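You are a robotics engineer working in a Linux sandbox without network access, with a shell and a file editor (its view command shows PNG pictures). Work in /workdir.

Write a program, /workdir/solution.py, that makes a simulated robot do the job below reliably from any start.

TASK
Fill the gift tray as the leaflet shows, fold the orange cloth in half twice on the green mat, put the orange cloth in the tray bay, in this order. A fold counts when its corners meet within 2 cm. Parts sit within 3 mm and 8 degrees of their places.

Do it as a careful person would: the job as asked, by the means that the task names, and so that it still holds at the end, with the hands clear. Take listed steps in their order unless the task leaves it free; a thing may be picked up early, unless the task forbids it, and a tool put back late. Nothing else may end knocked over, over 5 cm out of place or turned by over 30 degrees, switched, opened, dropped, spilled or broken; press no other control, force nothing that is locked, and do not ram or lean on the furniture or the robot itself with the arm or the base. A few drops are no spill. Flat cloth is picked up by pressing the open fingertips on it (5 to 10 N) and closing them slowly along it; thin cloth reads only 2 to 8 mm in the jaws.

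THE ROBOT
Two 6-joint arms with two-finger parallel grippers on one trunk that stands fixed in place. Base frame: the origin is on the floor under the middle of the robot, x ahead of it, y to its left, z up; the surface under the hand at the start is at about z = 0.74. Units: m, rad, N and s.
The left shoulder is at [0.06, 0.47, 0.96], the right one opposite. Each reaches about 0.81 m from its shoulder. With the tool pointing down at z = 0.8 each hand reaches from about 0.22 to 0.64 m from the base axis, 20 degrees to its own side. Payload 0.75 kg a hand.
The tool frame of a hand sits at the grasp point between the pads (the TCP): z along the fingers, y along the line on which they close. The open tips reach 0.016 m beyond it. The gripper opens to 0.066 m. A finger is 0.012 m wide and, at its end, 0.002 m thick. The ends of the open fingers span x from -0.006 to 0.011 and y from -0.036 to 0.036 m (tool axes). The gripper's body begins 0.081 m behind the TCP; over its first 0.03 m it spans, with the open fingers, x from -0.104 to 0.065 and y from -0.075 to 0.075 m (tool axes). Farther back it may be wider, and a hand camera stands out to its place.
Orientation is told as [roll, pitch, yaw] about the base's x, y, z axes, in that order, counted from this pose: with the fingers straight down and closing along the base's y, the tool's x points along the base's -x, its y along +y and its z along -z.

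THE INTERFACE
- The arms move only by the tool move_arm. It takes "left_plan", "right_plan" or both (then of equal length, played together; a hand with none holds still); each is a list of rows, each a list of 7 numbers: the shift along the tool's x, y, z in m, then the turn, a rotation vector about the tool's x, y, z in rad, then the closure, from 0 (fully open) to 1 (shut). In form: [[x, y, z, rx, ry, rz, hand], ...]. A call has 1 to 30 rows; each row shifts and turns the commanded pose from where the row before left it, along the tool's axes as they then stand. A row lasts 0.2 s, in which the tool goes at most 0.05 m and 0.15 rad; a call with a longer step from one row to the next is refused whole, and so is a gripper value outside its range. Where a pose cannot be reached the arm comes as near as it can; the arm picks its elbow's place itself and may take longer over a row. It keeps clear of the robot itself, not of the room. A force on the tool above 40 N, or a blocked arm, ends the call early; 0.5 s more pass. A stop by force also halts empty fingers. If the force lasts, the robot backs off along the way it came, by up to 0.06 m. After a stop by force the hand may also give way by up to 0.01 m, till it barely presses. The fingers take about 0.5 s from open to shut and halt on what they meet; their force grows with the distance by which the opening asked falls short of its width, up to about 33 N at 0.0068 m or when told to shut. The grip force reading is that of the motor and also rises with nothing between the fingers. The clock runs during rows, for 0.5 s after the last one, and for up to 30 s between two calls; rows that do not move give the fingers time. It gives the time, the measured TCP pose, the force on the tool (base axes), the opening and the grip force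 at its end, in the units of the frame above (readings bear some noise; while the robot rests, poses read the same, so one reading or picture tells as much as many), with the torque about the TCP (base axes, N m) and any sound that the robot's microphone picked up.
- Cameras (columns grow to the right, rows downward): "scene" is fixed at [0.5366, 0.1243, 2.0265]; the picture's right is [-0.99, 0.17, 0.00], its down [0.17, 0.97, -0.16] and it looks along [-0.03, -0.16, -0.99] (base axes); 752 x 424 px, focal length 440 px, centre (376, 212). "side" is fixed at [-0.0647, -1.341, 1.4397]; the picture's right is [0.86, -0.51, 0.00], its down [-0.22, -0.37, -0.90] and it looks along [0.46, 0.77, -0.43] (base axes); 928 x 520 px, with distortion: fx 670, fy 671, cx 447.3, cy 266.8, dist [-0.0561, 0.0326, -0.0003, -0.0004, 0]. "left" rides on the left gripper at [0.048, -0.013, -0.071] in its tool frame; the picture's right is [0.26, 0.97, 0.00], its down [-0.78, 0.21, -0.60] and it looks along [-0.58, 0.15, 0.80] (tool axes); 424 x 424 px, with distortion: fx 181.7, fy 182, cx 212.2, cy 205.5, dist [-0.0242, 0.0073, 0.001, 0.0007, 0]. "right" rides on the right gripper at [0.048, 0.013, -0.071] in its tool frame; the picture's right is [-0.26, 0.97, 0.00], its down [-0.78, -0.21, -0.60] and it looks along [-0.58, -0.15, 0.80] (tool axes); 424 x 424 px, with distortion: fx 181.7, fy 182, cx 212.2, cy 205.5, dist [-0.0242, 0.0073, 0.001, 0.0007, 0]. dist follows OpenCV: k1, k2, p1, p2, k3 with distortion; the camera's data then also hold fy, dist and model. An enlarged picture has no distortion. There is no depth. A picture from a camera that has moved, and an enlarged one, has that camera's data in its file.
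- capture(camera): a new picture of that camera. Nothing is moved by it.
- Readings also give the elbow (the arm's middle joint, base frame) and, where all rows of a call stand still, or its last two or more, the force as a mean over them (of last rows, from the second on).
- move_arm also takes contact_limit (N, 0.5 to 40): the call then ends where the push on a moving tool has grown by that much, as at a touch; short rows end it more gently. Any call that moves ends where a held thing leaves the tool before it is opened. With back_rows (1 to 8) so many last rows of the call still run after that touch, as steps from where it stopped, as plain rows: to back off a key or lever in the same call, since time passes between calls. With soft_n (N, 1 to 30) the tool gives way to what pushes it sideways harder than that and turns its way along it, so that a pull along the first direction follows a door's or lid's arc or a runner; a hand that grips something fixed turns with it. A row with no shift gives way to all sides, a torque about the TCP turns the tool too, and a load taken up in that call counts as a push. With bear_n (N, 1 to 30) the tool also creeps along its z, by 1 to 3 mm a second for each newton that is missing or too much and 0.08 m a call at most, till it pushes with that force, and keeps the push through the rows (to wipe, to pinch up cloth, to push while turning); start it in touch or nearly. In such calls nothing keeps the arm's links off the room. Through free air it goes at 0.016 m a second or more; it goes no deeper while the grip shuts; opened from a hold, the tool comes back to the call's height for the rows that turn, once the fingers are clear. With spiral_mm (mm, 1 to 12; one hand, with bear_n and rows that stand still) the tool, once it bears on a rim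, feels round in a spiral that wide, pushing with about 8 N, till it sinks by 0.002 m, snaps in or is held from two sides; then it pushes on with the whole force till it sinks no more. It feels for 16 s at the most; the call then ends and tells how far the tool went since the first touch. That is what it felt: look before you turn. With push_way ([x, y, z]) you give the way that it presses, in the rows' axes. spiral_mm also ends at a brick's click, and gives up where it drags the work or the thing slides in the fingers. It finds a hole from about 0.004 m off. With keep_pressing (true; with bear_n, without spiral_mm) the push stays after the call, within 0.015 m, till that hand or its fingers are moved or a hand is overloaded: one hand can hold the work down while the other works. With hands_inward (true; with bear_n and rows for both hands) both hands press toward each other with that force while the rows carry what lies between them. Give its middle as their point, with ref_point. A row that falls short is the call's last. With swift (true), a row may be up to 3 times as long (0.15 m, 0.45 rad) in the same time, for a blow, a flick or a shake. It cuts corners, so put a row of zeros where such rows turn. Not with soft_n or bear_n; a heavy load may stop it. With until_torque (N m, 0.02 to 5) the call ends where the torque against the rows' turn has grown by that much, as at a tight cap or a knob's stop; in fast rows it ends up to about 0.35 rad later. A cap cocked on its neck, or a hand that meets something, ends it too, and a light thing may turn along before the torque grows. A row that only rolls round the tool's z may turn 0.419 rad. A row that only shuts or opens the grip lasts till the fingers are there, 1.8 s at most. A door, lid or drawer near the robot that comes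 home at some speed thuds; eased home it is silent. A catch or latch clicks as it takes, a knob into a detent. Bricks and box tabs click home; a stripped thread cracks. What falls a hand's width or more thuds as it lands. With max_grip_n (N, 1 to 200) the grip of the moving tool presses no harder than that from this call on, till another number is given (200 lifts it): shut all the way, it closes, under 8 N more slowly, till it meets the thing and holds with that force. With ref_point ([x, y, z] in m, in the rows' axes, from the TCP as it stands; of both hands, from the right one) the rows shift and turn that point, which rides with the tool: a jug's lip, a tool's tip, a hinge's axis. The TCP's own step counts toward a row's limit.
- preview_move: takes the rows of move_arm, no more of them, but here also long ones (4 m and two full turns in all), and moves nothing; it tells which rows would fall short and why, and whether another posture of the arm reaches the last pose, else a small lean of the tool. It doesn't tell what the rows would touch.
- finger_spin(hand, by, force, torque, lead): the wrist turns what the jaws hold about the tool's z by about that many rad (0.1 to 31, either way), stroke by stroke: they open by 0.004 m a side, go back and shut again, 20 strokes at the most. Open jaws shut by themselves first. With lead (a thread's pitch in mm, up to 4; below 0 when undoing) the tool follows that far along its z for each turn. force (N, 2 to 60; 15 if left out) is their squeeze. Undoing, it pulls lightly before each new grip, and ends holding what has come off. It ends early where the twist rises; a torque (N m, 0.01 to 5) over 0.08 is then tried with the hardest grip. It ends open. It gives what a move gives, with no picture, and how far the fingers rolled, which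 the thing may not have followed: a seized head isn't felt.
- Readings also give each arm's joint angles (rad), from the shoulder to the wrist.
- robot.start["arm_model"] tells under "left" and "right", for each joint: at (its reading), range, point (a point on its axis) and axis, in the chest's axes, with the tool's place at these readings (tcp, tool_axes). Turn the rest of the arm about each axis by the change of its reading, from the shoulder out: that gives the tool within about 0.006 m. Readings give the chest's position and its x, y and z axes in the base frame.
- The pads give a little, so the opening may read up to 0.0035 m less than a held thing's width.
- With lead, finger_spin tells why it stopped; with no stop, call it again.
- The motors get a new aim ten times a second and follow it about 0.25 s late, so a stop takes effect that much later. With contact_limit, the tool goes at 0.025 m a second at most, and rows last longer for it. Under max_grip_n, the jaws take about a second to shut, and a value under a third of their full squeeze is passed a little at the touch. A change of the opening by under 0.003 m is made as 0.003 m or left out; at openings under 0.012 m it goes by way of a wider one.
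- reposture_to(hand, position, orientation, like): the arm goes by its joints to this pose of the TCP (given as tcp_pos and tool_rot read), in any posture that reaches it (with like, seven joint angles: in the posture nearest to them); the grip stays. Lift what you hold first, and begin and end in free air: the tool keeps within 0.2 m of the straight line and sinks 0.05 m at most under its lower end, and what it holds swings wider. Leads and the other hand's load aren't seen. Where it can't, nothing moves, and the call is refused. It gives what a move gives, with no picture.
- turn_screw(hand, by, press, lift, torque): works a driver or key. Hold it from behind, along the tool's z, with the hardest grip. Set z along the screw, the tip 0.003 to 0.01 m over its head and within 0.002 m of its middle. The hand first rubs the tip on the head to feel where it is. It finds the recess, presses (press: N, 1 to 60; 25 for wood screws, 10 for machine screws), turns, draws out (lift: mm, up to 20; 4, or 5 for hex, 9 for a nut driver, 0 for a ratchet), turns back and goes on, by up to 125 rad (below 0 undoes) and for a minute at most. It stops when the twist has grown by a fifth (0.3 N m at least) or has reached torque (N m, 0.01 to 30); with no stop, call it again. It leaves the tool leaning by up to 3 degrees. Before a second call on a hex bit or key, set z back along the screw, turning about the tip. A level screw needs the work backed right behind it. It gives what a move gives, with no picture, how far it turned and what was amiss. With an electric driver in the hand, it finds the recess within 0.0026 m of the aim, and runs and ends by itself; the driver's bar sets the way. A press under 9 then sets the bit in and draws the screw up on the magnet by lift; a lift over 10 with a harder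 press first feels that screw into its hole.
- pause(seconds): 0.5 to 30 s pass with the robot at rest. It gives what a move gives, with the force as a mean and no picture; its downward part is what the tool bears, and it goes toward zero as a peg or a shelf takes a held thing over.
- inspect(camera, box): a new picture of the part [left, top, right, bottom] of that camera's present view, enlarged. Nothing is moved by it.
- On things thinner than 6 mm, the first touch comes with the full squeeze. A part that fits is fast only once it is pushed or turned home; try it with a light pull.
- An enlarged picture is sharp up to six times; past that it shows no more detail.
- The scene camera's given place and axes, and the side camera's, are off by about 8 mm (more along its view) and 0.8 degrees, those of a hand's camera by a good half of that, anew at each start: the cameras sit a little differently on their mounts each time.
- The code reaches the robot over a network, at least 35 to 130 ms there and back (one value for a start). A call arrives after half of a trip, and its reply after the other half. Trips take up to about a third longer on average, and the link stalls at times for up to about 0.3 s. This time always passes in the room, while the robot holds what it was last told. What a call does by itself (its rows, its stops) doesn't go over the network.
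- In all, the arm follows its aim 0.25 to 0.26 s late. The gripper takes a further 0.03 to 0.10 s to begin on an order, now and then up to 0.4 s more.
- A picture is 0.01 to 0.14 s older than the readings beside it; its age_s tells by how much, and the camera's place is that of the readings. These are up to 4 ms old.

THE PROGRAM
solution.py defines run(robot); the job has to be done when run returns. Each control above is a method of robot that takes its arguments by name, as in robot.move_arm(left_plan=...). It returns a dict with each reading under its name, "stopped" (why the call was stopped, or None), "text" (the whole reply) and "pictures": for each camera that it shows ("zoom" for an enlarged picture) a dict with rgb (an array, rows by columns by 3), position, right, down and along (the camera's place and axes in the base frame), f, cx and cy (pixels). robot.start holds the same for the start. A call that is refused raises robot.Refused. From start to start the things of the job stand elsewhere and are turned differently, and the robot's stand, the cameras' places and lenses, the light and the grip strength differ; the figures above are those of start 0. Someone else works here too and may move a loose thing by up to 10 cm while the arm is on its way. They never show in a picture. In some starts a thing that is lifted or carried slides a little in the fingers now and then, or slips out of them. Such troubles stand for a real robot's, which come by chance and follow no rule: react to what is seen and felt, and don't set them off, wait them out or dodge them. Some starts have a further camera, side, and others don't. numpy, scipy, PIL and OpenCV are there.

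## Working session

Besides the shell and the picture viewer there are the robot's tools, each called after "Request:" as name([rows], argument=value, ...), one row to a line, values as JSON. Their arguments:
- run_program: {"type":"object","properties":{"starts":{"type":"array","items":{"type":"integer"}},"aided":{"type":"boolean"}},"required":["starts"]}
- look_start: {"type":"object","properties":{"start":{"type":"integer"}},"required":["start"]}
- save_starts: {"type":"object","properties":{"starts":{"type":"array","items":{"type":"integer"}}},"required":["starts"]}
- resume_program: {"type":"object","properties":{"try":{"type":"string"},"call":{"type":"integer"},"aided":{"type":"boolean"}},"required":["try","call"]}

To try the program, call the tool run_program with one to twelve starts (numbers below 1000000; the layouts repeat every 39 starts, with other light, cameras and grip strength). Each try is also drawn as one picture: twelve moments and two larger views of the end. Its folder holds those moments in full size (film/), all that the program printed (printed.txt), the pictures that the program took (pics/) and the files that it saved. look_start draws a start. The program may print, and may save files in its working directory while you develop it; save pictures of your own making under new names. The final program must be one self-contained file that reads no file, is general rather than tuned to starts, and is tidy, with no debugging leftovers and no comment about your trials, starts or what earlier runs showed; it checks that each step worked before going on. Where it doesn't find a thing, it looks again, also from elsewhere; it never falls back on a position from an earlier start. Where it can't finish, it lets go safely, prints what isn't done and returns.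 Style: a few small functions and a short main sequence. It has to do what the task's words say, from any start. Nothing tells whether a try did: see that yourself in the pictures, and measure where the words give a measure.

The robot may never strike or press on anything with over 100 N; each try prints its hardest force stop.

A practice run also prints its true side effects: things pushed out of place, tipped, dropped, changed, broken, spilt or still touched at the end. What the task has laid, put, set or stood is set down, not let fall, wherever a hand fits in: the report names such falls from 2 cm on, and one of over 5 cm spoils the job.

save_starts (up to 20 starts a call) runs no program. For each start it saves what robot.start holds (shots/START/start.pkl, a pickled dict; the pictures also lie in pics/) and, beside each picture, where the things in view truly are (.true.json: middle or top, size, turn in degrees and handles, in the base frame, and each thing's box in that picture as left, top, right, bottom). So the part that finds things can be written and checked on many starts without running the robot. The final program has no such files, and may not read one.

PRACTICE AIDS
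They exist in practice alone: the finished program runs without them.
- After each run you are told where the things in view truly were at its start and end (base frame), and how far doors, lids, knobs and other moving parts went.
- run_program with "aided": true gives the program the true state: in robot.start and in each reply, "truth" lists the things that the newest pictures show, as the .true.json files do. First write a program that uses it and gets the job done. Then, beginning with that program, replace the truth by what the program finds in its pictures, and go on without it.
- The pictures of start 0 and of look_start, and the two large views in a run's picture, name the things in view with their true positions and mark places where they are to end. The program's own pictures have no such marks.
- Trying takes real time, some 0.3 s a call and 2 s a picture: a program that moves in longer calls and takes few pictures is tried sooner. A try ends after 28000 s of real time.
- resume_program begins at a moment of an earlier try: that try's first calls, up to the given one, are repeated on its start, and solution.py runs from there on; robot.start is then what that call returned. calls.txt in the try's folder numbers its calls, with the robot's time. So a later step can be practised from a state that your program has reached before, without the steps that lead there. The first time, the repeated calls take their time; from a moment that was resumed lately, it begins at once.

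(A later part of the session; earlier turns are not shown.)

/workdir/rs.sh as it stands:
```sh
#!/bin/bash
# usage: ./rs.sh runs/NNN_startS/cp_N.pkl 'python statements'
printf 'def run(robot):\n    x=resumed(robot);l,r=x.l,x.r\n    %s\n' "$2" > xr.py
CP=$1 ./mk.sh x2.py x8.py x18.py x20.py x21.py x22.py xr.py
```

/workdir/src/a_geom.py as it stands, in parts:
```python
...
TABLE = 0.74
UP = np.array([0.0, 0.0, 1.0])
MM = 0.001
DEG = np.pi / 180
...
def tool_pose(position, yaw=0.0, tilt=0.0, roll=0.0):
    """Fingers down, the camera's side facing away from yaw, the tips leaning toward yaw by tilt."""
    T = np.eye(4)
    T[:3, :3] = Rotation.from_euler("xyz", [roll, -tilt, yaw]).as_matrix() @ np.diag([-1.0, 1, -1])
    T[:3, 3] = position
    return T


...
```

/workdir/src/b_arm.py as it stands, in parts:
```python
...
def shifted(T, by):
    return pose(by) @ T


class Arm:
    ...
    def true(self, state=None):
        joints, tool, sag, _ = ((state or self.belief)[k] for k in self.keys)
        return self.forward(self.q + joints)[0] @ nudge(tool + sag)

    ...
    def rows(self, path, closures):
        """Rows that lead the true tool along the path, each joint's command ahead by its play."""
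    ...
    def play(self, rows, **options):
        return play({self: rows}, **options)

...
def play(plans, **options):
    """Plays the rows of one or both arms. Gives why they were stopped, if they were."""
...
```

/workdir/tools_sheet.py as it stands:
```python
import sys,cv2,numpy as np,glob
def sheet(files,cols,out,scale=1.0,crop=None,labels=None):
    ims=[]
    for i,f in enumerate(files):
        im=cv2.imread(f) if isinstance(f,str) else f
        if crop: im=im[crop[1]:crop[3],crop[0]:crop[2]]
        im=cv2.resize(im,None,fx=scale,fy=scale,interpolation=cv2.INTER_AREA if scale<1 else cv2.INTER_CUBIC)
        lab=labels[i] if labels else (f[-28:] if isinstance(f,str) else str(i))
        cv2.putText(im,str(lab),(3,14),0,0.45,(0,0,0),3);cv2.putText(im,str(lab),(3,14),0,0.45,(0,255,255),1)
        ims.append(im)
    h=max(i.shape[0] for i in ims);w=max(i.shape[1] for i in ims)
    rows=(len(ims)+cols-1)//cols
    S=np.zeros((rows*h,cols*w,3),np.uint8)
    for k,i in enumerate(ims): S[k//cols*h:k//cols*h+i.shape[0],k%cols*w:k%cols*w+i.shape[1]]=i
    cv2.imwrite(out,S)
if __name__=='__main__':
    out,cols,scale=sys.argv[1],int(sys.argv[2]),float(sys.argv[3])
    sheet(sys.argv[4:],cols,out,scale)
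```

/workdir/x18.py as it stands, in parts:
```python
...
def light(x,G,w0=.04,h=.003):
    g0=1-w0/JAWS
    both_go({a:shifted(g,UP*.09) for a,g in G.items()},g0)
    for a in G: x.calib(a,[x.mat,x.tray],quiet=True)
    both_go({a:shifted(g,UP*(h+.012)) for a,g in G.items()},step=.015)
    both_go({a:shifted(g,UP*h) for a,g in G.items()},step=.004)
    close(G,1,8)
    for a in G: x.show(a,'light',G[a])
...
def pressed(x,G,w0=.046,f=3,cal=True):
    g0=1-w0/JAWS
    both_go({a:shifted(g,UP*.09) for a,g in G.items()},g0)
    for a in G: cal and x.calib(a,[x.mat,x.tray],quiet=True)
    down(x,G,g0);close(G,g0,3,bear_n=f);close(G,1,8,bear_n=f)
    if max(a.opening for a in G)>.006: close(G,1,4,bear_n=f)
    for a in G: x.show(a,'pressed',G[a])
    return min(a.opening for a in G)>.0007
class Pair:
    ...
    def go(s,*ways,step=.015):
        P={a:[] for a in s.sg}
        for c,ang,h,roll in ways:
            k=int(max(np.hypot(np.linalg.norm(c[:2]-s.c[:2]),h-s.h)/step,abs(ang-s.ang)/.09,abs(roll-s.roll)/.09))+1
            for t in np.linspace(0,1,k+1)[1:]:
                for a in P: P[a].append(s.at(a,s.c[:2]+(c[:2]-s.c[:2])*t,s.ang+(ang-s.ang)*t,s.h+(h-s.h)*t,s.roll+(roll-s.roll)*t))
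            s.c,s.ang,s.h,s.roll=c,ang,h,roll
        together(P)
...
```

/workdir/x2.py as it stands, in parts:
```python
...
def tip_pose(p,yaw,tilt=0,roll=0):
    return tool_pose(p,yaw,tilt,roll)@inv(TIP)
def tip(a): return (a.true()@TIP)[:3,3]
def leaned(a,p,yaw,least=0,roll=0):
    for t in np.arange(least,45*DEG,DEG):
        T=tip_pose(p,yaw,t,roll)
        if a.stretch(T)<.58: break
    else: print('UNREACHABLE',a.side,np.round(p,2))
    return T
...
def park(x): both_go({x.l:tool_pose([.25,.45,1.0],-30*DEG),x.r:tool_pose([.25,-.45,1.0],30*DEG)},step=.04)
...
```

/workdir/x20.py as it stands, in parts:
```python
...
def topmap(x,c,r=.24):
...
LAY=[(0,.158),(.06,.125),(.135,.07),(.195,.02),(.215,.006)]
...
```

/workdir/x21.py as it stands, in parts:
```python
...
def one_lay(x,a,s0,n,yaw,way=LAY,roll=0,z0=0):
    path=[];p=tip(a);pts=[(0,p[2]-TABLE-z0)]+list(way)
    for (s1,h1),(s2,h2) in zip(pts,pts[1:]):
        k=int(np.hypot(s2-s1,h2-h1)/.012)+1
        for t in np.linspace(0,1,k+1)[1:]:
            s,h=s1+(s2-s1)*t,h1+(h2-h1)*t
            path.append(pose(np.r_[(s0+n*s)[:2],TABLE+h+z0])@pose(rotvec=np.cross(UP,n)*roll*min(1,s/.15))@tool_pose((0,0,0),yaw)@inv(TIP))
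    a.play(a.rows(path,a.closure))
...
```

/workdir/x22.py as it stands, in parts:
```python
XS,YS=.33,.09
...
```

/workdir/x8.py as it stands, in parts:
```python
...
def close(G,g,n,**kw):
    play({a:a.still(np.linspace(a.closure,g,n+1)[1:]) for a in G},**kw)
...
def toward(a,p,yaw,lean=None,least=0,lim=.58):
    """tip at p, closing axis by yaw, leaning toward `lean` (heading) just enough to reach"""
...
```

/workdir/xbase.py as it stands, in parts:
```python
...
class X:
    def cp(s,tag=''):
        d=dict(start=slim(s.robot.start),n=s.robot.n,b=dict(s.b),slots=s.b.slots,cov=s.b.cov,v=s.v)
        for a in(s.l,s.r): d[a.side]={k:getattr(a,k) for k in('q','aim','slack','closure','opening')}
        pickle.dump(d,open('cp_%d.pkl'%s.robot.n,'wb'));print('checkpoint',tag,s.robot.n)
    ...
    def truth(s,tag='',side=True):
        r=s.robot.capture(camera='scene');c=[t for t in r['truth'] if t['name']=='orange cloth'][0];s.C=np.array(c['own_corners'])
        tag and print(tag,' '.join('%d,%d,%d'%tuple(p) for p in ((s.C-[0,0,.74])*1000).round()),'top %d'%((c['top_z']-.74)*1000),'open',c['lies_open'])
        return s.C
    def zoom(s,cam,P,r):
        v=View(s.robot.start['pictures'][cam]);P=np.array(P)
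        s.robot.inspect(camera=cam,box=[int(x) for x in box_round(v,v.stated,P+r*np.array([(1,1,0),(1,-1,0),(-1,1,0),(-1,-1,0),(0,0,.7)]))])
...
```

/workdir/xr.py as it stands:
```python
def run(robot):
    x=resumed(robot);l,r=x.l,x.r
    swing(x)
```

```bash
cd /workdir && cat x2.py x8.py x18.py x20.py x22.py; cat sh.py
```

```text
def together(paths,closure=None,**kw):
    return play({a:a.rows(p,a.closure if closure is None else closure) for a,p in paths.items()},**kw)
def both_go(goals,closure=None,step=.03,**kw):
    n=max(len(between(a.true(),g,step)) for a,g in goals.items())
    return together({a:between(a.true(),g,step,count=n) for a,g in goals.items()},closure,**kw)
TIP=pose((.0035,0,TIPS))
def tip_pose(p,yaw,tilt=0,roll=0):
    return tool_pose(p,yaw,tilt,roll)@inv(TIP)
def tip(a): return (a.true()@TIP)[:3,3]
def leaned(a,p,yaw,least=0,roll=0):
    for t in np.arange(least,45*DEG,DEG):
        T=tip_pose(p,yaw,t,roll)
        if a.stretch(T)<.58: break
    else: print('UNREACHABLE',a.side,np.round(p,2))
    return T
def pinch(x,G,opening=.066,f=7,n=12,cal=True,dwell=3):
    g0=1-opening/JAWS
    both_go({a:shifted(g,UP*.06) for a,g in G.items()},g0)
    for a in G: cal and x.calib(a,quiet=True)
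    both_go({a:shifted(g,UP*.012) for a,g in G.items()},step=.015)
    both_go({a:shifted(g,UP*.002) for a,g in G.items()},step=.004)
    play({a:a.still([g0]*4+[*np.repeat(g0+np.arange(1,7)*.05,dwell)]) for a in G},bear_n=f)
    play({a:a.still([*np.linspace(g0+.3,1,n)[1:],1]) for a in G},bear_n=f)
    for a in G: x.show(a,'shut',G[a])
def park(x): both_go({x.l:tool_pose([.25,.45,1.0],-30*DEG),x.r:tool_pose([.25,-.45,1.0],30*DEG)},step=.04)
def prep(x):
    c=x.C.mean(0)
    both_go({x.l:tool_pose(c+[-.1,.17,.2],-30*DEG),x.r:tool_pose([.33,-.3,.95],10*DEG)});x.calib(x.l,quiet=True);x.calib(x.r,quiet=True)
def fold1(x,f=6,opening=.066,inset=.028,ymid=.03,xe=.46,way=-1,roll=15*DEG):
    l,r=x.l,x.r;C=x.truth('start');u=unit(C[2]-C[1]);v=np.cross(UP,u);yaw=np.arctan2(u[1],u[0]);sg={l:1,r:-1}
    G={l:leaned(l,(C[0]+C[3])/2-v*inset,yaw-90*DEG,5*DEG),r:leaned(r,(C[1]+C[2])/2+v*inset,yaw+90*DEG,5*DEG)}
    pinch(x,G,opening,f);x.truth('shut');r.look([106,106,318,318]);l.look([106,106,318,318])
    if min(l.opening,r.opening)<.0005: return False
    both_go({a:shifted(a.true(),UP*.08) for a in G},step=.02)
    half=.17-inset-.002
    def at(a,px,h,ro=0): return leaned(a,[px,ymid+sg[a]*half,TABLE+h],-sg[a]*90*DEG,10*DEG,-ro*sg[a])
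    both_go({a:at(a,xe-way*.02,.17) for a in G},step=.02);x.truth('hung');x.zoom('side',[xe,ymid,.78],.17)
    both_go({a:at(a,xe+way*.075,.075,way*roll/2) for a in G},step=.015);x.zoom('side',[xe,ymid,.74],.17)
    both_go({a:at(a,xe+way*.155,.008,way*roll) for a in G},step=.015);x.zoom('side',[xe-.08,ymid,.74],.17)
    for a in G: x.show(a,'laid',at(a,xe+way*.155,.008,way*roll))
    play({a:a.still([.85,.7]) for a in G})
    both_go({a:at(a,xe+way*.19,.012,way*roll) for a in G},step=.01)
    both_go({a:at(a,xe+way*.18,.1,0) for a in G});park(x)
    C=x.truth('folded');c=[xe+way*.07,ymid,.74];x.zoom('scene',c,.19);x.zoom('side',c,.17)
    print('gaps',((C[0]-C[3])*1e3).round(),((C[1]-C[2])*1e3).round())
    return True
def ws(G): return ' '.join('%.1f'%(a.opening*1e3) for a in G)
def down(x,G,g0):
    both_go({a:shifted(g,UP*.012) for a,g in G.items()},g0,step=.015)
    both_go({a:shifted(g,UP*.002) for a,g in G.items()},step=.004)
def close(G,g,n,**kw):
    play({a:a.still(np.linspace(a.closure,g,n+1)[1:]) for a in G},**kw)
def axes(C):
    u=unit(C[2]-C[1]+C[3]-C[0]);return u,np.cross(UP,u),np.arctan2(u[1],u[0])
def toward(a,p,yaw,lean=None,least=0,lim=.58):
    """tip at p, closing axis by yaw, leaning toward `lean` (heading) just enough to reach"""
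    p=np.array(p,float)
    if lean is None: lean=np.arctan2(*(p-a.shoulder)[1::-1])
    for t in np.arange(least,55*DEG,DEG):
        R=pose(rotvec=-t*np.array([-np.sin(lean),np.cos(lean),0]))
        T=pose(p)@R@tool_pose((0,0,0),yaw)@inv(TIP)
        if a.stretch(T)<lim: break
    return T
def ridge_pinch(x,off=0.,inset=.028,f=5):
    l,r=x.l,x.r;C=x.truth('start');u,v,yaw=axes(C)
    G={l:leaned(l,(C[2]+C[3])/2-u*inset+v*off,yaw),r:leaned(r,(C[0]+C[1])/2+u*inset+v*off,yaw)}
    both_go({a:shifted(g,UP*.09) for a,g in G.items()},0)
    for a in G: x.calib(a,quiet=True)
    down(x,G,0)
    close(G,0,4,bear_n=f);x.truth('pressed');x.zoom('side',C.mean(0),.17)
    close(G,.3,6,bear_n=f);r.look([106,106,318,318])
    close(G,1,12,bear_n=f)
    for a in G: x.show(a,'shut',G[a])
    C=x.truth('shut');r.look([106,106,318,318]);x.zoom('side',C.mean(0),.17)
    print('lengths near',[round(1e3*abs((C[i]-tip(r))@v)) for i in (0,1)],'far',[round(1e3*abs((C[i]-tip(l))@v)) for i in (3,2)])
    return G,yaw
def hang_lay(x,yaw,turn,centre,half,way=-1,H=.17,L=.155):
    """spine direction goes from yaw to turn; left hand at +spine end"""
    l,r=x.l,x.r;sg={l:1,r:-1};G=[l,r]
    both_go({a:shifted(a.true(),UP*.08) for a in G},step=.02)
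    c0=(tip(l)+tip(r))/2
    def at(a,c,ang,h,half=half):
        d=np.array([np.cos(ang),np.sin(ang),0]);return toward(a,np.r_[c[:2],TABLE+h]+sg[a]*half*d,ang)
    n=way*np.array([np.sin(turn),-np.cos(turn),0]);centre=np.r_[centre,0]
    start=centre-n*.02
    both_go({a:at(a,c0,yaw,H+.01) for a in G},step=.02)
    k=max(3,int(abs(turn-yaw)/.1))
    together({a:[at(a,c0+(start-c0)*t,yaw+(turn-yaw)*t,H+.01) for t in np.linspace(0,1,k+1)[1:]] for a in G})
    both_go({a:at(a,start,turn,H) for a in G})
    x.truth('hung');x.zoom('side',np.r_[centre[:2],.78],.17);print('held',ws(G))
    both_go({a:at(a,centre+n*.075,turn,.075) for a in G},step=.015);x.zoom('side',np.r_[centre[:2],.74],.17)
    both_go({a:at(a,centre+n*L,turn,.008) for a in G},step=.015)
    for a in G: x.show(a,'laid',at(a,centre+n*L,turn,.008))
    play({a:a.still([.85,.7]) for a in G})
    both_go({a:at(a,centre+n*(L+.035),turn,.012) for a in G},step=.01)
    both_go({a:at(a,centre+n*(L+.025),turn,.1) for a in G});park(x)
    C=x.truth('folded');c=np.r_[(centre+n*.07)[:2],.74];x.zoom('scene',c,.19);x.zoom('side',c,.17)
    return C
def tuck(x,G,w0,w1,f=4,n=6):
    g0,g1=1-w0/JAWS,1-w1/JAWS
    both_go({a:shifted(g,UP*.05) for a,g in G.items()},g0)
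    down(x,G,g0);close(G,g0,3,bear_n=f);close(G,g1,n,bear_n=f)
    for a in G: x.show(a,'tuck',G[a])
    both_go({a:shifted(G[a],UP*.012) for a in G},step=.005)
    close(G,min(g1,.55),2);both_go({a:shifted(G[a],UP*.09) for a in G})
def see(x,tag,r=.18,parked=True):
    parked and park(x);C=x.truth(tag);c=C.mean(0)
    if 'fold' in tag: c=np.array([t for t in x.robot.capture(camera='scene')['truth'] if t['name']=='orange cloth'][0]['centre'])
    x.zoom('scene',c,r);x.zoom('side',c,r*.85)
def light(x,G,w0=.04,h=.003):
    g0=1-w0/JAWS
    both_go({a:shifted(g,UP*.09) for a,g in G.items()},g0)
    for a in G: x.calib(a,[x.mat,x.tray],quiet=True)
    both_go({a:shifted(g,UP*(h+.012)) for a,g in G.items()},step=.015)
    both_go({a:shifted(g,UP*h) for a,g in G.items()},step=.004)
    close(G,1,8)
    for a in G: x.show(a,'light',G[a])
def hang(x,turn,centre,half,way,H=.18,L=.165,least=0,tag=''):
    l,r=x.l,x.r;sg={l:1,r:-1};G=[l,r]
    both_go({a:shifted(a.true(),UP*.08) for a in G},step=.02)
    c0=(tip(l)+tip(r))/2;d=tip(l)-tip(r);yaw=np.arctan2(d[1],d[0]);half=half or np.linalg.norm(d)/2
    def at(a,c,ang,h):
        d=np.array([np.cos(ang),np.sin(ang),0]);p=np.r_[c[:2],TABLE+h]+sg[a]*half*d
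        if least: return leaned(a,p,ang+(np.pi if a is l else 0),least)
        return toward(a,p,ang-(np.pi if a is l else 0))
    n=way*np.array([np.sin(turn),-np.cos(turn),0]);centre=np.r_[centre,0]
    start=centre-n*.105
    both_go({a:at(a,c0,yaw,H+.01) for a in G},step=.02)
    k=max(3,int(abs(turn-yaw)/.09))
    together({a:[at(a,c0+(start-c0)*t,yaw+(turn-yaw)*t,H+.01) for t in np.linspace(0,1,k+1)[1:]] for a in G})
    both_go({a:at(a,start,turn,H) for a in G})
    x.truth('hung');x.zoom('side',np.r_[start[:2],.78],.17);print('held',ws(G));x.cp('hung')
    both_go({a:at(a,start+n*.095,turn,.08) for a in G},step=.015)
    both_go({a:at(a,start+n*(L+.02),turn,.008) for a in G},step=.015)
    for a in G: x.show(a,'laid',at(a,start+n*(L+.02),turn,.008))
    x.zoom('side',np.r_[centre[:2],.74],.17)
    play({a:a.still([.85,.7]) for a in G})
    both_go({a:at(a,start+n*(L+.02),turn,.1) for a in G})
def pressed(x,G,w0=.046,f=3,cal=True):
    g0=1-w0/JAWS
    both_go({a:shifted(g,UP*.09) for a,g in G.items()},g0)
    for a in G: cal and x.calib(a,[x.mat,x.tray],quiet=True)
    down(x,G,g0);close(G,g0,3,bear_n=f);close(G,1,8,bear_n=f)
    if max(a.opening for a in G)>.006: close(G,1,4,bear_n=f)
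    for a in G: x.show(a,'pressed',G[a])
    return min(a.opening for a in G)>.0007
class Pair:
    def __init__(s,x,half=None,least=0):
        s.x=x;l,r=x.l,x.r;s.sg={l:1,r:-1};d=tip(l)-tip(r);s.c=(tip(l)+tip(r))/2;s.ang=np.arctan2(d[1],d[0]);s.half=half or np.linalg.norm(d[:2])/2;s.least=least;s.h=s.c[2]-TABLE;s.roll=0
    def at(s,a,c,ang,h,roll):
        d=np.array([np.cos(ang),np.sin(ang),0]);p=np.r_[c[:2],TABLE+h]+s.sg[a]*s.half*d;yaw=ang-np.pi*(s.sg[a]>0)
        R=pose(rotvec=d*roll)@tool_pose((0,0,0),yaw,s.least);lean=np.arctan2(*(p-a.shoulder)[1::-1])
        for t in np.arange(0,55*DEG,DEG):
            T=pose(p)@pose(rotvec=-t*np.array([-np.sin(lean),np.cos(lean),0]))@R@inv(TIP)
            if a.stretch(T)<.58: break
        return T
    def go(s,*ways,step=.015):
        P={a:[] for a in s.sg}
        for c,ang,h,roll in ways:
            k=int(max(np.hypot(np.linalg.norm(c[:2]-s.c[:2]),h-s.h)/step,abs(ang-s.ang)/.09,abs(roll-s.roll)/.09))+1
            for t in np.linspace(0,1,k+1)[1:]:
                for a in P: P[a].append(s.at(a,s.c[:2]+(c[:2]-s.c[:2])*t,s.ang+(ang-s.ang)*t,s.h+(h-s.h)*t,s.roll+(roll-s.roll)*t))
            s.c,s.ang,s.h,s.roll=c,ang,h,roll
        together(P)
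def gaps(C,n,pairs):
    d=np.cross(UP,n);return ' '.join('(%d,%d,%d)'%tuple(np.round(np.array([(C[i]-C[j])@n,(C[i]-C[j])@d,(C[i]-C[j])[2]])*1e3)) for i,j in pairs)
def crease1(x,w1=.015):
    l,r=x.l,x.r;C=x.truth('start');u,v,yaw=axes(C);c=C.mean(0);c[2]=TABLE
    g=leaned(l,c+v*.025,yaw-90*DEG);l.go(shifted(g,UP*.09));x.calib(l,quiet=True)
    tuck(x,{l:g},.05,w1);C=x.truth('tucked');C[:,2]=TABLE
    G={l:leaned(l,(C[0]+C[3])/2-v*.018,yaw-90*DEG),r:leaned(r,(C[1]+C[2])/2+v*.018,yaw+90*DEG)}
    return pressed(x,G)
def topcal(x):
    F=Fit(x.b,x.top.first,x.top,[x.cloth,x.mat,x.tray],[x.tray]);F.keep()
def topmap(x,c,r=.24):
    cam=x.top.pose(x.b);c=np.r_[c[:2],TABLE]
    v=x.top.look(box_round(x.top.first,cam,c+r*Oblong.CORNERS));n=int(r*1000)
    gx,gy=np.meshgrid(np.arange(-n,n),np.arange(-n,n),indexing='ij');P=c+np.stack([gx,gy,0*gx+4],-1)*MM
    rgb=v.colours(v.project(carry(inv(cam@inv(x.top.first.stated)@v.stated),P)))
    m=(rgb[...,0]>1.15*rgb[...,1]+5).astype(np.uint8);m=cv2.morphologyEx(cv2.morphologyEx(m,cv2.MORPH_CLOSE,np.ones((5,5))),cv2.MORPH_OPEN,np.ones((5,5)))
    k,lab,st,_=cv2.connectedComponentsWithStats(m);m=lab==1+st[1:,4].argmax()
    P=P[m];P[:,2]=TABLE
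    return P
def extent(P,m,v):
    d=P-m;t=(d@v)[abs(d@np.cross(UP,v))<.008];return m+v*np.percentile(t,99.7),m+v*np.percentile(t,.3)
LAY=[(0,.158),(.06,.125),(.135,.07),(.195,.02),(.215,.006)]
def lay(P,s0,n,turn,way=LAY,roll=0,step=.012):
    P.go(*[(s0+n*s,turn,h,roll*min(1,s/.15)) for s,h in way],step=step)
def fold_1(x,mode,roll=0):
    l,r=x.l,x.r;topcal(x);C=x.truth('start');u,v,yaw=axes(C);c=C.mean(0);c[2]=TABLE
    g=leaned(l,c+v*.02,yaw-90*DEG);l.go(shifted(g,UP*.09));x.calib(l,quiet=True)
    tuck(x,{l:g},.05,.008);park(x);C=x.truth('tucked');C[:,2]=TABLE
    A,B=extent(topmap(x,c),C.mean(0),v);print('crease',np.linalg.norm(A-B).round(3))
    G={l:leaned(l,A-v*.022,yaw-90*DEG),r:leaned(r,B+v*.022,yaw+90*DEG)}
    if mode=='light': light(x,G,.042,.001)
    else: pressed(x,G,.042,2)
    if min(a.opening for a in G)<.0007: return False
    P=Pair(x);ins=(A-tip(l))@v+(tip(r)-B)@v;print('half',P.half,(.34-ins)/2);P.half=(.34-ins)/2+.001
    turn=15*DEG;n=-np.array([np.sin(turn),-np.cos(turn),0]);s0=np.array([.445,.05,0])-n*.125
    P.go((P.c,P.ang,.19,0),(s0,turn,.19,0),step=.025);C=x.truth('hung');print(ws(P.sg));x.zoom('side',s0+UP*.8,.17)
    lay(P,s0,n,turn,roll=roll);close(P.sg,.7,2);both_go({a:shifted(a.true(),UP*.08+n*.02) for a in P.sg});see(x,'fold1');print('FOLD1',gaps(x.C,n,((0,3),(1,2))),ws(P.sg));x.cp('fold1')
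    return True
def strip(x):
    C=x.C;A,B=(C[0]+C[3])/2,(C[1]+C[2])/2;u=A-B;u[2]=0;u=unit(u);v=np.cross(UP,u);m=(A+B)/2;m[2]=TABLE
    S,E=extent(topmap(x,m+v*.07),m,v);print('strip',np.linalg.norm(S-E).round(3))
    return S,E,u,v,np.arctan2(u[1],u[0])
def fold_2(x,mode,roll=0):
    l,r=x.l,x.r;S,E,u,v,yaw=strip(x)
    if 'tuck' in mode:
        tuck(x,{l:leaned(l,S*.4+E*.6,yaw-90*DEG,10*DEG)},.05,.01);see(x,'tuck2 fold');S,E,u,v,yaw=strip(x)
    G={l:leaned(l,S-v*.022,yaw-90*DEG,28*DEG),r:leaned(r,E+v*.022,yaw+90*DEG,28*DEG)}
    if 'light' in mode: light(x,G,.044,.001)
    else: pressed(x,G,.044 if 'tuck' in mode else .05,3)
    x.zoom('side',(S+E)/2,.14)
    if min(a.opening for a in G)<.0007: return False
    P=Pair(x,least=28*DEG);P.half+=.003;turn=90*DEG;n=np.array([1.,0,0]);s0=np.array([.31,.04,0])
    P.go((P.c,P.ang,.19,0),(s0,turn,.19,0),step=.025);C=x.truth('hung');print(ws(P.sg));x.zoom('side',s0+UP*.8,.14);x.cp('hung2')
    lay(P,s0,n,turn,roll=roll);close(P.sg,.7,2);both_go({a:shifted(a.true(),UP*.08+n*.02) for a in P.sg});see(x,'fold2',.13)
    print('FOLD2',gaps(x.C,n,((0,3),(1,2),(0,1),(3,2))),'max',round(1e3*max(np.linalg.norm(a-b) for a in x.C for b in x.C)));x.cp('fold2')
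XS,YS=.33,.09
def fold_1y(x,roll=0):
    l,r=x.l,x.r;topcal(x);C=x.truth('start');u,v,yaw=axes(C);c=C.mean(0);c[2]=TABLE
    g=leaned(l,c+v*.02,yaw-90*DEG);l.go(shifted(g,UP*.09));x.calib(l,quiet=True)
    tuck(x,{l:g},.05,.008);park(x);C=x.truth();C[:,2]=TABLE
    A,B=extent(topmap(x,c),C.mean(0),v)
    G={l:leaned(l,A-v*.022,yaw-90*DEG),r:leaned(r,B+v*.022,yaw+90*DEG)}
    pressed(x,G,.042,2)
    if min(a.opening for a in G)<.0007: return False
    P=Pair(x);ins=(A-tip(l))@v+(tip(r)-B)@v;P.half=(.34-ins)/2+.002
    turn=90*DEG;n=np.array([-1.,0,0]);s0=np.array([XS,YS,0])-n*.215
    P.go((P.c,P.ang,.19,0),(s0,turn,.19,0),step=.025)
    lay(P,s0,n,turn,roll=roll);x.v['ends']=[tip(l),tip(r)];x.cp('laid1');close(P.sg,.7,2);both_go({a:shifted(a.true(),UP*.08+n*.01) for a in P.sg});see(x,'fold1');print('FOLD1',gaps(x.C,n,((0,3),(1,2))));x.cp('fold1')
    return True
def flip(x,spin,H=.14,off=.006,w0=.036):
    l=x.l;A,B=(np.r_[p[:2],TABLE] for p in x.v['ends']);y0=90*DEG if spin else -90*DEG
    l.go(tool_pose(A+UP*.15,y0/2));G={l:tip_pose(A,y0)};light(x,G,w0,.002)
    if l.opening<.0007: return False
    B=B+[off,0,0];path=[]
    for t in np.linspace(0,1,41)[1:]:
        p=A+(B-A)*(1-np.cos(t*np.pi))/2+UP*(.008+H*np.sin(t*np.pi))
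        path.append(toward(l,p,y0-spin*np.pi*t))
    l.play(l.rows(path[:20],1));x.zoom('side',(A+B)/2+[.07,0,.03],.17);l.play(l.rows(path[20:],1));x.zoom('side',A*.25+B*.75+[.07,0,0],.13);x.cp('over')
    close([l],.7,2);l.go(shifted(l.true(),UP*.08));see(x,'flip fold',.14);x.cp('flipped')
    return True
def double(x,w0=.046,inset=.025,f=3,way=-1,roll=0):
    l,r=x.l,x.r;B=np.r_[x.v['ends'][1][:2],TABLE];e=np.array([0,1.,0])
    O,Z=extent(topmap(x,B+[.07,.07,0]),B+[.008,0,0],e);print('double spine',O.round(3),Z.round(3))
    G={l:leaned(l,O-e*inset,-90*DEG,24*DEG),r:leaned(r,B+[.004,0,0],90*DEG,24*DEG)}
    pressed(x,G,w0,f);x.zoom('side',(O+Z)/2+[.05,0,0],.12)
    if min(l.opening,r.opening)<.0007: print('EMPTY');return
    P=Pair(x,least=24*DEG);P.half+=.002;turn=90*DEG;n=np.array([way,0,0.]);s0=np.array([XS+.215 if way<0 else .28,0,0])
    P.go((P.c+[.06,0,0],P.ang,.1,0),(P.c+[.1,0,0],P.ang,.19,0),(s0,turn,.19,0),step=.025);C=x.truth('hung');x.zoom('side',s0+UP*.82,.13);x.cp('hung2')
    lay(P,s0,n,turn,roll=roll);x.v['ends2']=[tip(l),tip(r)];close(P.sg,.7,2);both_go({a:shifted(a.true(),UP*.08+n*.01) for a in P.sg});see(x,'fold2',.13);spread(x,n,'FOLD2');x.cp('fold2')
def swing(x,H=.04,w0=.036,end=180,shrink=0,pics=(.25,.5,.75),lead=0,pin=False):
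    l,r=x.l,x.r;A,B=(np.r_[p[:2],TABLE] for p in x.v['ends']);y0=90*DEG
    l.go(tool_pose(A+UP*.15,y0/2));G={l:tip_pose(A,y0)};light(x,G,w0,.002)
    if l.opening<.0007: return False
    O=(A+B)/2;R=np.linalg.norm(A-B)/2;path=[];N=48
    for t in np.linspace(0,1,N+1)[1:]:
        a=t*end*DEG;h=.008+(H-.008)*min(1,t/.1,(1-t)/.1);rr=np.sqrt((R-shrink*np.sin(t*np.pi))**2-(h-.008)**2)
        path.append(toward(l,O+rr*np.array([np.sin(a),np.cos(a),0])+UP*h,y0-a-lead*np.sin(t*np.pi)))
    k0=0
    for k in [int(N*p) for p in pics]+[N]:
        l.play(l.rows(path[k0:k],1));k0=k;x.truth('swing %d'%k);x.zoom('side',O+[.08,-.02,.02],.16)
    x.cp('over');close([l],.7,2);l.go(shifted(l.true(),UP*.08));see(x,'flip fold',.14);spread(x,np.array([0,-1.,0]),'FOLD2');x.cp('flipped')
    return True
import sys
from tools_sheet import *
run=sys.argv[1];h=int(sys.argv[2]);cols=int(sys.argv[3]);sel=sys.argv[4] if len(sys.argv)>4 else ':'
if run=='-': run=sorted(glob.glob('runs/*'))[-1][5:8]
fs=[]
for d in sorted(glob.glob(f'runs/{run}*')):
    z=sorted(glob.glob(d+'/pics/*zoom.png'))
    if ',' in sel: fs+=[z[i] for i in eval(sel) if -len(z)<=i<len(z)]
    else: fs+=eval('z[%s]'%sel)
ims=[]
for f in fs:
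    i=cv2.imread(f);k=min(h/i.shape[0],1.45*h/i.shape[1]);ims.append(cv2.resize(i,None,fx=k,fy=k,interpolation=cv2.INTER_AREA))
sheet(ims,cols,'tmp/a.png',1,labels=[f[9:].replace('/pics','').replace('_zoom.png','') for f in fs]);print(len(fs))
```

```bash
cd /workdir && cat runs/040_start30/printed.txt; grep -h -A1 -E "fold1|FOLD1" runs/039*/printed.txt; cat x21.py | head -20; python3 sh.py 040 420 3
```

```text
light l t=69 miss [-1.6  1.7  0.2] [-0.1  0.1 -0.1] Fz 3.9 w 0.0018 33.4 
swing 12 463,254,0 457,-78,0 466,-82,1 457,251,8 top 56 open 0.36
swing 24 511,204,20 457,-78,0 464,-85,1 502,197,19 top 53 open 0.34
swing 36 534,53,1 457,-79,0 462,-87,1 526,56,0 top 52 open 0.29
swing 48 462,-74,1 455,-80,0 457,-92,1 458,-58,1 top 32 open 0.23
checkpoint over 51
flip fold 462,-75,1 455,-80,0 457,-91,1 458,-60,1 top 28 open 0.23
FOLD2 (-5,7,1) (-20,3,1) (11,2,1) max 31
checkpoint flipped 58
fold1 458,251,0 458,-75,0 466,-82,1 463,249,7 top 23 open 0.43
FOLD1 (5,-2,-7) (8,-7,-1)
checkpoint fold1 33
light l t=64 miss [0.6 1.2 0.1] [-0.3  0.2  0.8] Fz 2.1 w 0.0018 23.9 
--
fold1 468,249,0 457,-83,0 465,-87,1 469,246,7 top 21 open 0.44
FOLD1 (1,-3,-7) (8,-4,-1)
checkpoint fold1 33
light l t=78 miss [-2.3  1.7  0.4] [-0.5  0.3 -0.4] Fz 3.3 w 0.0018 16.4 
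def mid(x,back=.168):
    C=x.C;A,B=(C[0]+C[3])/2,(C[1]+C[2])/2;u=A-B;u[2]=0;u=unit(u);v=np.cross(UP,u);m=B+u*back;m[2]=TABLE
    S,E=extent(topmap(x,m+v*.07),m,v);print('strip',np.linalg.norm(S-E).round(3),'len',np.linalg.norm(A-B).round(3))
    return S,E,u,v,np.arctan2(u[1],u[0])
def spread(x,n,tag):
    print(tag,gaps(x.C,n,((0,1),(3,1),(2,1))),'max',round(1e3*max(np.linalg.norm(a-b) for a in x.C for b in x.C)))
def one_lay(x,a,s0,n,yaw,way=LAY,roll=0,z0=0):
    path=[];p=tip(a);pts=[(0,p[2]-TABLE-z0)]+list(way)
    for (s1,h1),(s2,h2) in zip(pts,pts[1:]):
        k=int(np.hypot(s2-s1,h2-h1)/.012)+1
        for t in np.linspace(0,1,k+1)[1:]:
            s,h=s1+(s2-s1)*t,h1+(h2-h1)*t
            path.append(pose(np.r_[(s0+n*s)[:2],TABLE+h+z0])@pose(rotvec=np.cross(UP,n)*roll*min(1,s/.15))@tool_pose((0,0,0),yaw)@inv(TIP))
    a.play(a.rows(path,a.closure))
def fold_2one(x,tucks,at,w0,way=-1):
    l,r=x.l,x.r;x.truth('start');S,E,u,v,yaw=mid(x)
    for t,a0,a1 in tucks:
        tuck(x,{r:leaned(r,S+(E-S)*t,yaw+90*DEG)},a0,a1);x.truth('tucked');x.zoom('side',(S+E)/2,.14)
    pressed(x,{r:leaned(r,S+(E-S)*at,yaw+90*DEG)},w0,3);x.truth('pinched');x.zoom('side',(S+E)/2,.14)
    p=tip(r);r.go(shifted(r.true(),UP*.1),step=.015);x.zoom('side',p+UP*.04,.14)
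7
```

View /workdir/tmp/a.png

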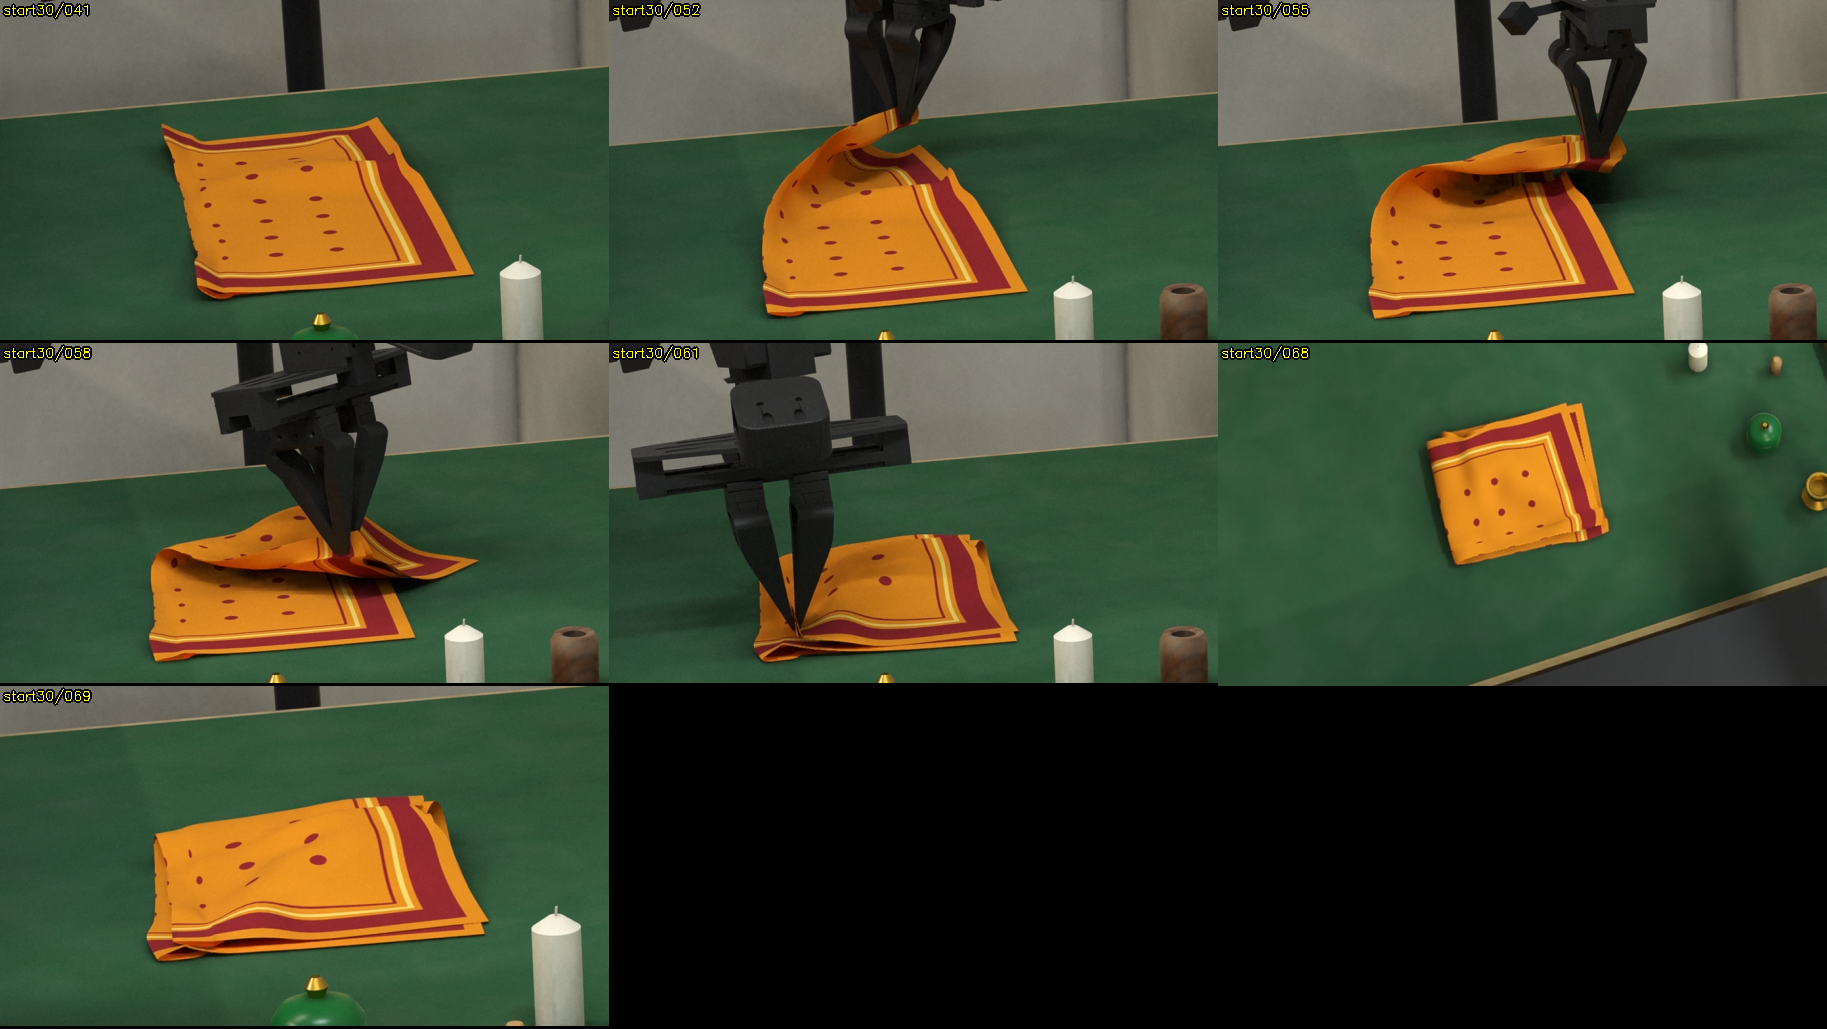

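```bash
cd /workdir && cat > x23.py <<'EOF'
def fin(x,w0=.036):
    l=x.l;A,B=(np.r_[p[:2],TABLE] for p in x.v['ends']);y0=90*DEG
    l.go(tool_pose(A+UP*.15,y0/2));light(x,{l:tip_pose(A,y0)},w0,.002)
    x.v['sw']=(0,0,.004,0);x.cp('fin')
    return l.opening>.0007
def sw(x,*ways,tag=True):
    """ways: angle deg, radius change mm, height mm, yaw lead deg"""
    l=x.l;A,B=(np.r_[p[:2],TABLE] for p in x.v['ends']);O=(A+B)/2;R=np.linalg.norm(A-B)/2;path=[]
    for w in ways:
        w=np.array([w[0]*DEG,w[1]*MM,w[2]*MM,w[3]*DEG]);s=np.array(x.v['sw'])
        k=int(max(np.linalg.norm((w-s)[:3]*(R,1,1))/.011,abs(w[0]+w[3]-s[0]-s[3])/.09))+1
        for t in np.linspace(0,1,k+1)[1:]:
            a,dr,h,ld=s+(w-s)*t;rr=np.sqrt((R+dr)**2-(h-.008)**2)
            path.append(toward(l,O+rr*np.array([np.sin(a),np.cos(a),0])+UP*h,90*DEG-a-ld))
        x.v['sw']=tuple(w)
    l.play(l.rows(path,1))
    if tag: rep(x,str(ways[-1]))
def rep(x,tag):
    C=x.truth();d=(C-C[1])*1e3
    print(tag,'C1 %d,%d'%tuple(C[1,:2]*1e3),' '.join('C%d(%d,%d,%d)'%(i,*d[i].round()) for i in(2,3,0)),'max',round(1e3*max(np.linalg.norm(a-b) for a in C for b in C)))
def letgo(x,a,pics=True):
    close([a],.7,2);a.go(shifted(a.true(),UP*.08));park(x);rep(x,'let go')
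    c=np.array([t for t in x.robot.capture(camera='scene')['truth'] if t['name']=='orange cloth'][0]['centre'])
    if pics: x.zoom('scene',c,.13);x.zoom('side',c,.11)
    x.cp('let go')
EOF
sed -i 's/x22.py xr.py/x22.py x23.py xr.py/' rs.sh
./rs.sh runs/039_start30/cp_33.pkl 'fin(x);sw(x,(15,0,70,0),(165,0,70,0),(180,0,30,0));sw(x,(195,0,30,0));sw(x,(210,0,30,0));sw(x,(195,0,30,0));sw(x,(183,0,30,0));sw(x,(183,10,30,0));sw(x,(183,10,10,0));letgo(x,l)'
```

```text
(no output)
```

Request:
resume_program(try="039_start30", call=33, aided=true)

```text
start 30: the program ran to its end; ended at 96 s after 28 calls; force stops 0; side effects: none; picture: runs/041_start30/film.png
truly, at the start (base frame, m): incense stand middle [0.526, -0.207, 0.757], turned -169.0 degrees; blue powder jar middle [0.605, -0.418, 0.765], turned 145.0 degrees; brass bell middle [0.572, -0.301, 0.779], turned 139.0 degrees; green powder jar middle [0.358, -0.265, 0.765], turned -14.0 degrees; brass candlestick middle [0.279, -0.298, 0.763], turned -128.0 degrees; white candle middle [0.461, -0.225, 0.765], turned -2.0 degrees; stubby incense stick middle [0.427, -0.302, 0.758], turned 3.0 degrees; orange cloth middle [0.439, 0.009, 0.742], its own corners [[0.257, 0.16, 0.74], [0.282, -0.168, 0.74], [0.621, -0.144, 0.74], [0.596, 0.185, 0.74]], 100% lying open; green mat top [0.547, -0.18, 0.74], turned -90.0 degrees; tray bay top [0.365, -0.485, 0.745], turned -90.0 degrees; red-lined gift tray middle [0.396, -0.485, 0.752], turned -90.0 degrees; leaflet middle [0.768, -0.468, 0.873], turned -82.0 degrees
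truly, at the end (base frame, m): incense stand middle [0.526, -0.207, 0.757], turned -169.0 degrees; blue powder jar middle [0.605, -0.418, 0.765], turned 145.0 degrees; brass bell middle [0.572, -0.301, 0.779], turned 139.0 degrees; green powder jar middle [0.358, -0.265, 0.765], turned -14.0 degrees; brass candlestick middle [0.279, -0.298, 0.763], turned -128.0 degrees; white candle middle [0.461, -0.225, 0.765], turned -2.0 degrees; stubby incense stick middle [0.427, -0.302, 0.758], turned 3.0 degrees; orange cloth middle [0.371, -0.014, 0.747], its own corners [[0.391, -0.115, 0.74], [0.451, -0.086, 0.74], [0.447, -0.101, 0.74], [0.39, -0.086, 0.741]], 22% lying open; green mat top [0.547, -0.18, 0.74], turned -90.0 degrees; tray bay top [0.365, -0.485, 0.745], turned -90.0 degrees; red-lined gift tray middle [0.396, -0.485, 0.752], turned -90.0 degrees; floor fan vanes middle [0.447, 0.684, 0.99], turned to 0.0 degrees (shut 0.0, open 180.0)
truly, parts that move: floor fan vanes turns from 0 (shut) to 180 (open) degrees: 0 at the start, 0 to 0 on the way, 0 at the end
light l t=68 miss [-0.8  1.1  0.9] [-0.3  0.5 -0.1] Fz 3.0 w 0.0015 33.4 
checkpoint fin 39
(180, 0, 30, 0) C1 454,-84 C2(2,-12,1) C3(3,42,1) C0(8,25,1) max 54
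(195, 0, 30, 0) C1 453,-85 C2(-3,-14,0) C3(-39,14,1) C0(-39,-9,1) max 46
(210, 0, 30, 0) C1 450,-86 C2(-10,-18,0) C3(-69,4,1) C0(-76,-18,0) max 78
(195, 0, 30, 0) C1 450,-86 C2(-8,-17,0) C3(-67,1,1) C0(-78,-23,0) max 81
(183, 0, 30, 0) C1 451,-86 C2(-7,-16,0) C3(-65,2,1) C0(-76,-20,0) max 79
(183, 10, 30, 0) C1 451,-86 C2(-6,-16,1) C3(-63,1,1) C0(-73,-23,0) max 77
(183, 10, 10, 0) C1 451,-86 C2(-5,-16,0) C3(-62,0,1) C0(-64,-29,0) max 70
let go C1 451,-86 C2(-4,-15,0) C3(-61,0,1) C0(-60,-29,0) max 67
checkpoint let go 61
```

```bash
cd /workdir && cat >> x23.py <<'EOF'
def spine_at(x,y):
    P=topmap(x,[.39,y,0],.15);return np.percentile(P[abs(P[:,1]-y)<.01,0],.3),np.percentile(P[:,1],[1,99])
def rehang(x,t=.5,w0=.05,inside=.014,H=.19,to=None,way=LAY,f=3):
    r=x.r;B=np.r_[x.v['ends'][1][:2],TABLE];_,(y0,y1)=spine_at(x,B[1]+.06);y=y0+(y1-y0)*t;xs,_=spine_at(x,y);print('spine',round(xs,3),round(y0,3),round(y1,3))
    pressed(x,{r:leaned(r,[xs+inside,y,TABLE],90*DEG)},w0,f);rep(x,'pinched');x.zoom('side',[xs+.06,y,TABLE],.11);x.cp('pinched')
    p=tip(r);r.play(r.rows([leaned(r,p+np.array([.12*s**1.5,0,H*s]),90*DEG) for s in np.linspace(0,1,16)[1:]],1));rep(x,'hung');x.zoom('side',tip(r)-UP*.07,.13);x.cp('hung')
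    n=np.array([-1.,0,0]);s0=np.array([XS+way[-1][0],y-.02,0]) if to is None else np.array(to);r.go(tip_pose(s0+UP*(TABLE+H),90*DEG))
    one_lay(x,r,s0,n,90*DEG,way);rep(x,'laid');letgo(x,r)
EOF
./rs.sh runs/040_start30/cp_58.pkl 'rep(x,"start");rehang(x)'
```

```text
(no output)
```

Request:
resume_program(try="040_start30", call=58, aided=true)

```text
start 30: the program ran to its end; ended at 121 s after 24 calls; force stops 0; side effects: none; picture: runs/042_start30/film.png
truly, at the start (base frame, m): incense stand middle [0.526, -0.207, 0.757], turned -169.0 degrees; blue powder jar middle [0.605, -0.418, 0.765], turned 145.0 degrees; brass bell middle [0.572, -0.301, 0.779], turned 139.0 degrees; green powder jar middle [0.358, -0.265, 0.765], turned -14.0 degrees; brass candlestick middle [0.279, -0.298, 0.763], turned -128.0 degrees; white candle middle [0.461, -0.225, 0.765], turned -2.0 degrees; stubby incense stick middle [0.427, -0.302, 0.758], turned 3.0 degrees; orange cloth middle [0.439, 0.009, 0.742], its own corners [[0.257, 0.16, 0.74], [0.282, -0.168, 0.74], [0.621, -0.144, 0.74], [0.596, 0.185, 0.74]], 100% lying open; green mat top [0.547, -0.18, 0.74], turned -90.0 degrees; tray bay top [0.365, -0.485, 0.745], turned -90.0 degrees; red-lined gift tray middle [0.396, -0.485, 0.752], turned -90.0 degrees; leaflet middle [0.768, -0.468, 0.873], turned -82.0 degrees
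truly, at the end (base frame, m): incense stand middle [0.526, -0.207, 0.757], turned -169.0 degrees; blue powder jar middle [0.605, -0.418, 0.765], turned 145.0 degrees; brass bell middle [0.572, -0.301, 0.779], turned 139.0 degrees; green powder jar middle [0.358, -0.265, 0.765], turned -14.0 degrees; brass candlestick middle [0.279, -0.298, 0.763], turned -128.0 degrees; white candle middle [0.461, -0.225, 0.765], turned -2.0 degrees; stubby incense stick middle [0.427, -0.302, 0.758], turned 3.0 degrees; orange cloth middle [0.385, -0.014, 0.751], its own corners [[0.443, -0.088, 0.743], [0.433, -0.081, 0.74], [0.429, -0.092, 0.74], [0.431, -0.077, 0.741]], 20% lying open; green mat top [0.547, -0.18, 0.74], turned -90.0 degrees; tray bay top [0.365, -0.485, 0.745], turned -90.0 degrees; floor fan vanes middle [0.447, 0.684, 0.99], turned to 0.0 degrees (shut 0.0, open 180.0); red-lined gift tray middle [0.396, -0.485, 0.752], turned -90.0 degrees
truly, parts that move: floor fan vanes turns from 0 (shut) to 180 (open) degrees: 0 at the start, 0 to 0 on the way, 0 at the end
start C1 455,-80 C2(2,-11,1) C3(3,20,1) C0(7,5,1) max 31
spine 0.318 -0.085 0.082
pressed r t=102 miss [ 4.8 -0.7 -0.2] [ 0.4 -0.3  0.1] Fz 6.3 w 0.0018 30.7 
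pinched C1 439,-80 C2(0,-13,1) C3(1,14,1) C0(1,-1,1) max 27
checkpoint pinched 69
hung C1 435,-82 C2(0,-13,0) C3(15,66,48) C0(27,58,44) max 94
checkpoint hung 72
laid C1 433,-80 C2(-4,-12,0) C3(-3,4,6) C0(7,-2,10) max 18
let go C1 433,-81 C2(-4,-11,0) C3(-2,4,1) C0(10,-7,3) max 16
checkpoint let go 82
```

```bash
cd /workdir && python3 sh.py - 360 4 "(-4,-3,-2,-1)"
```

```text
4
```

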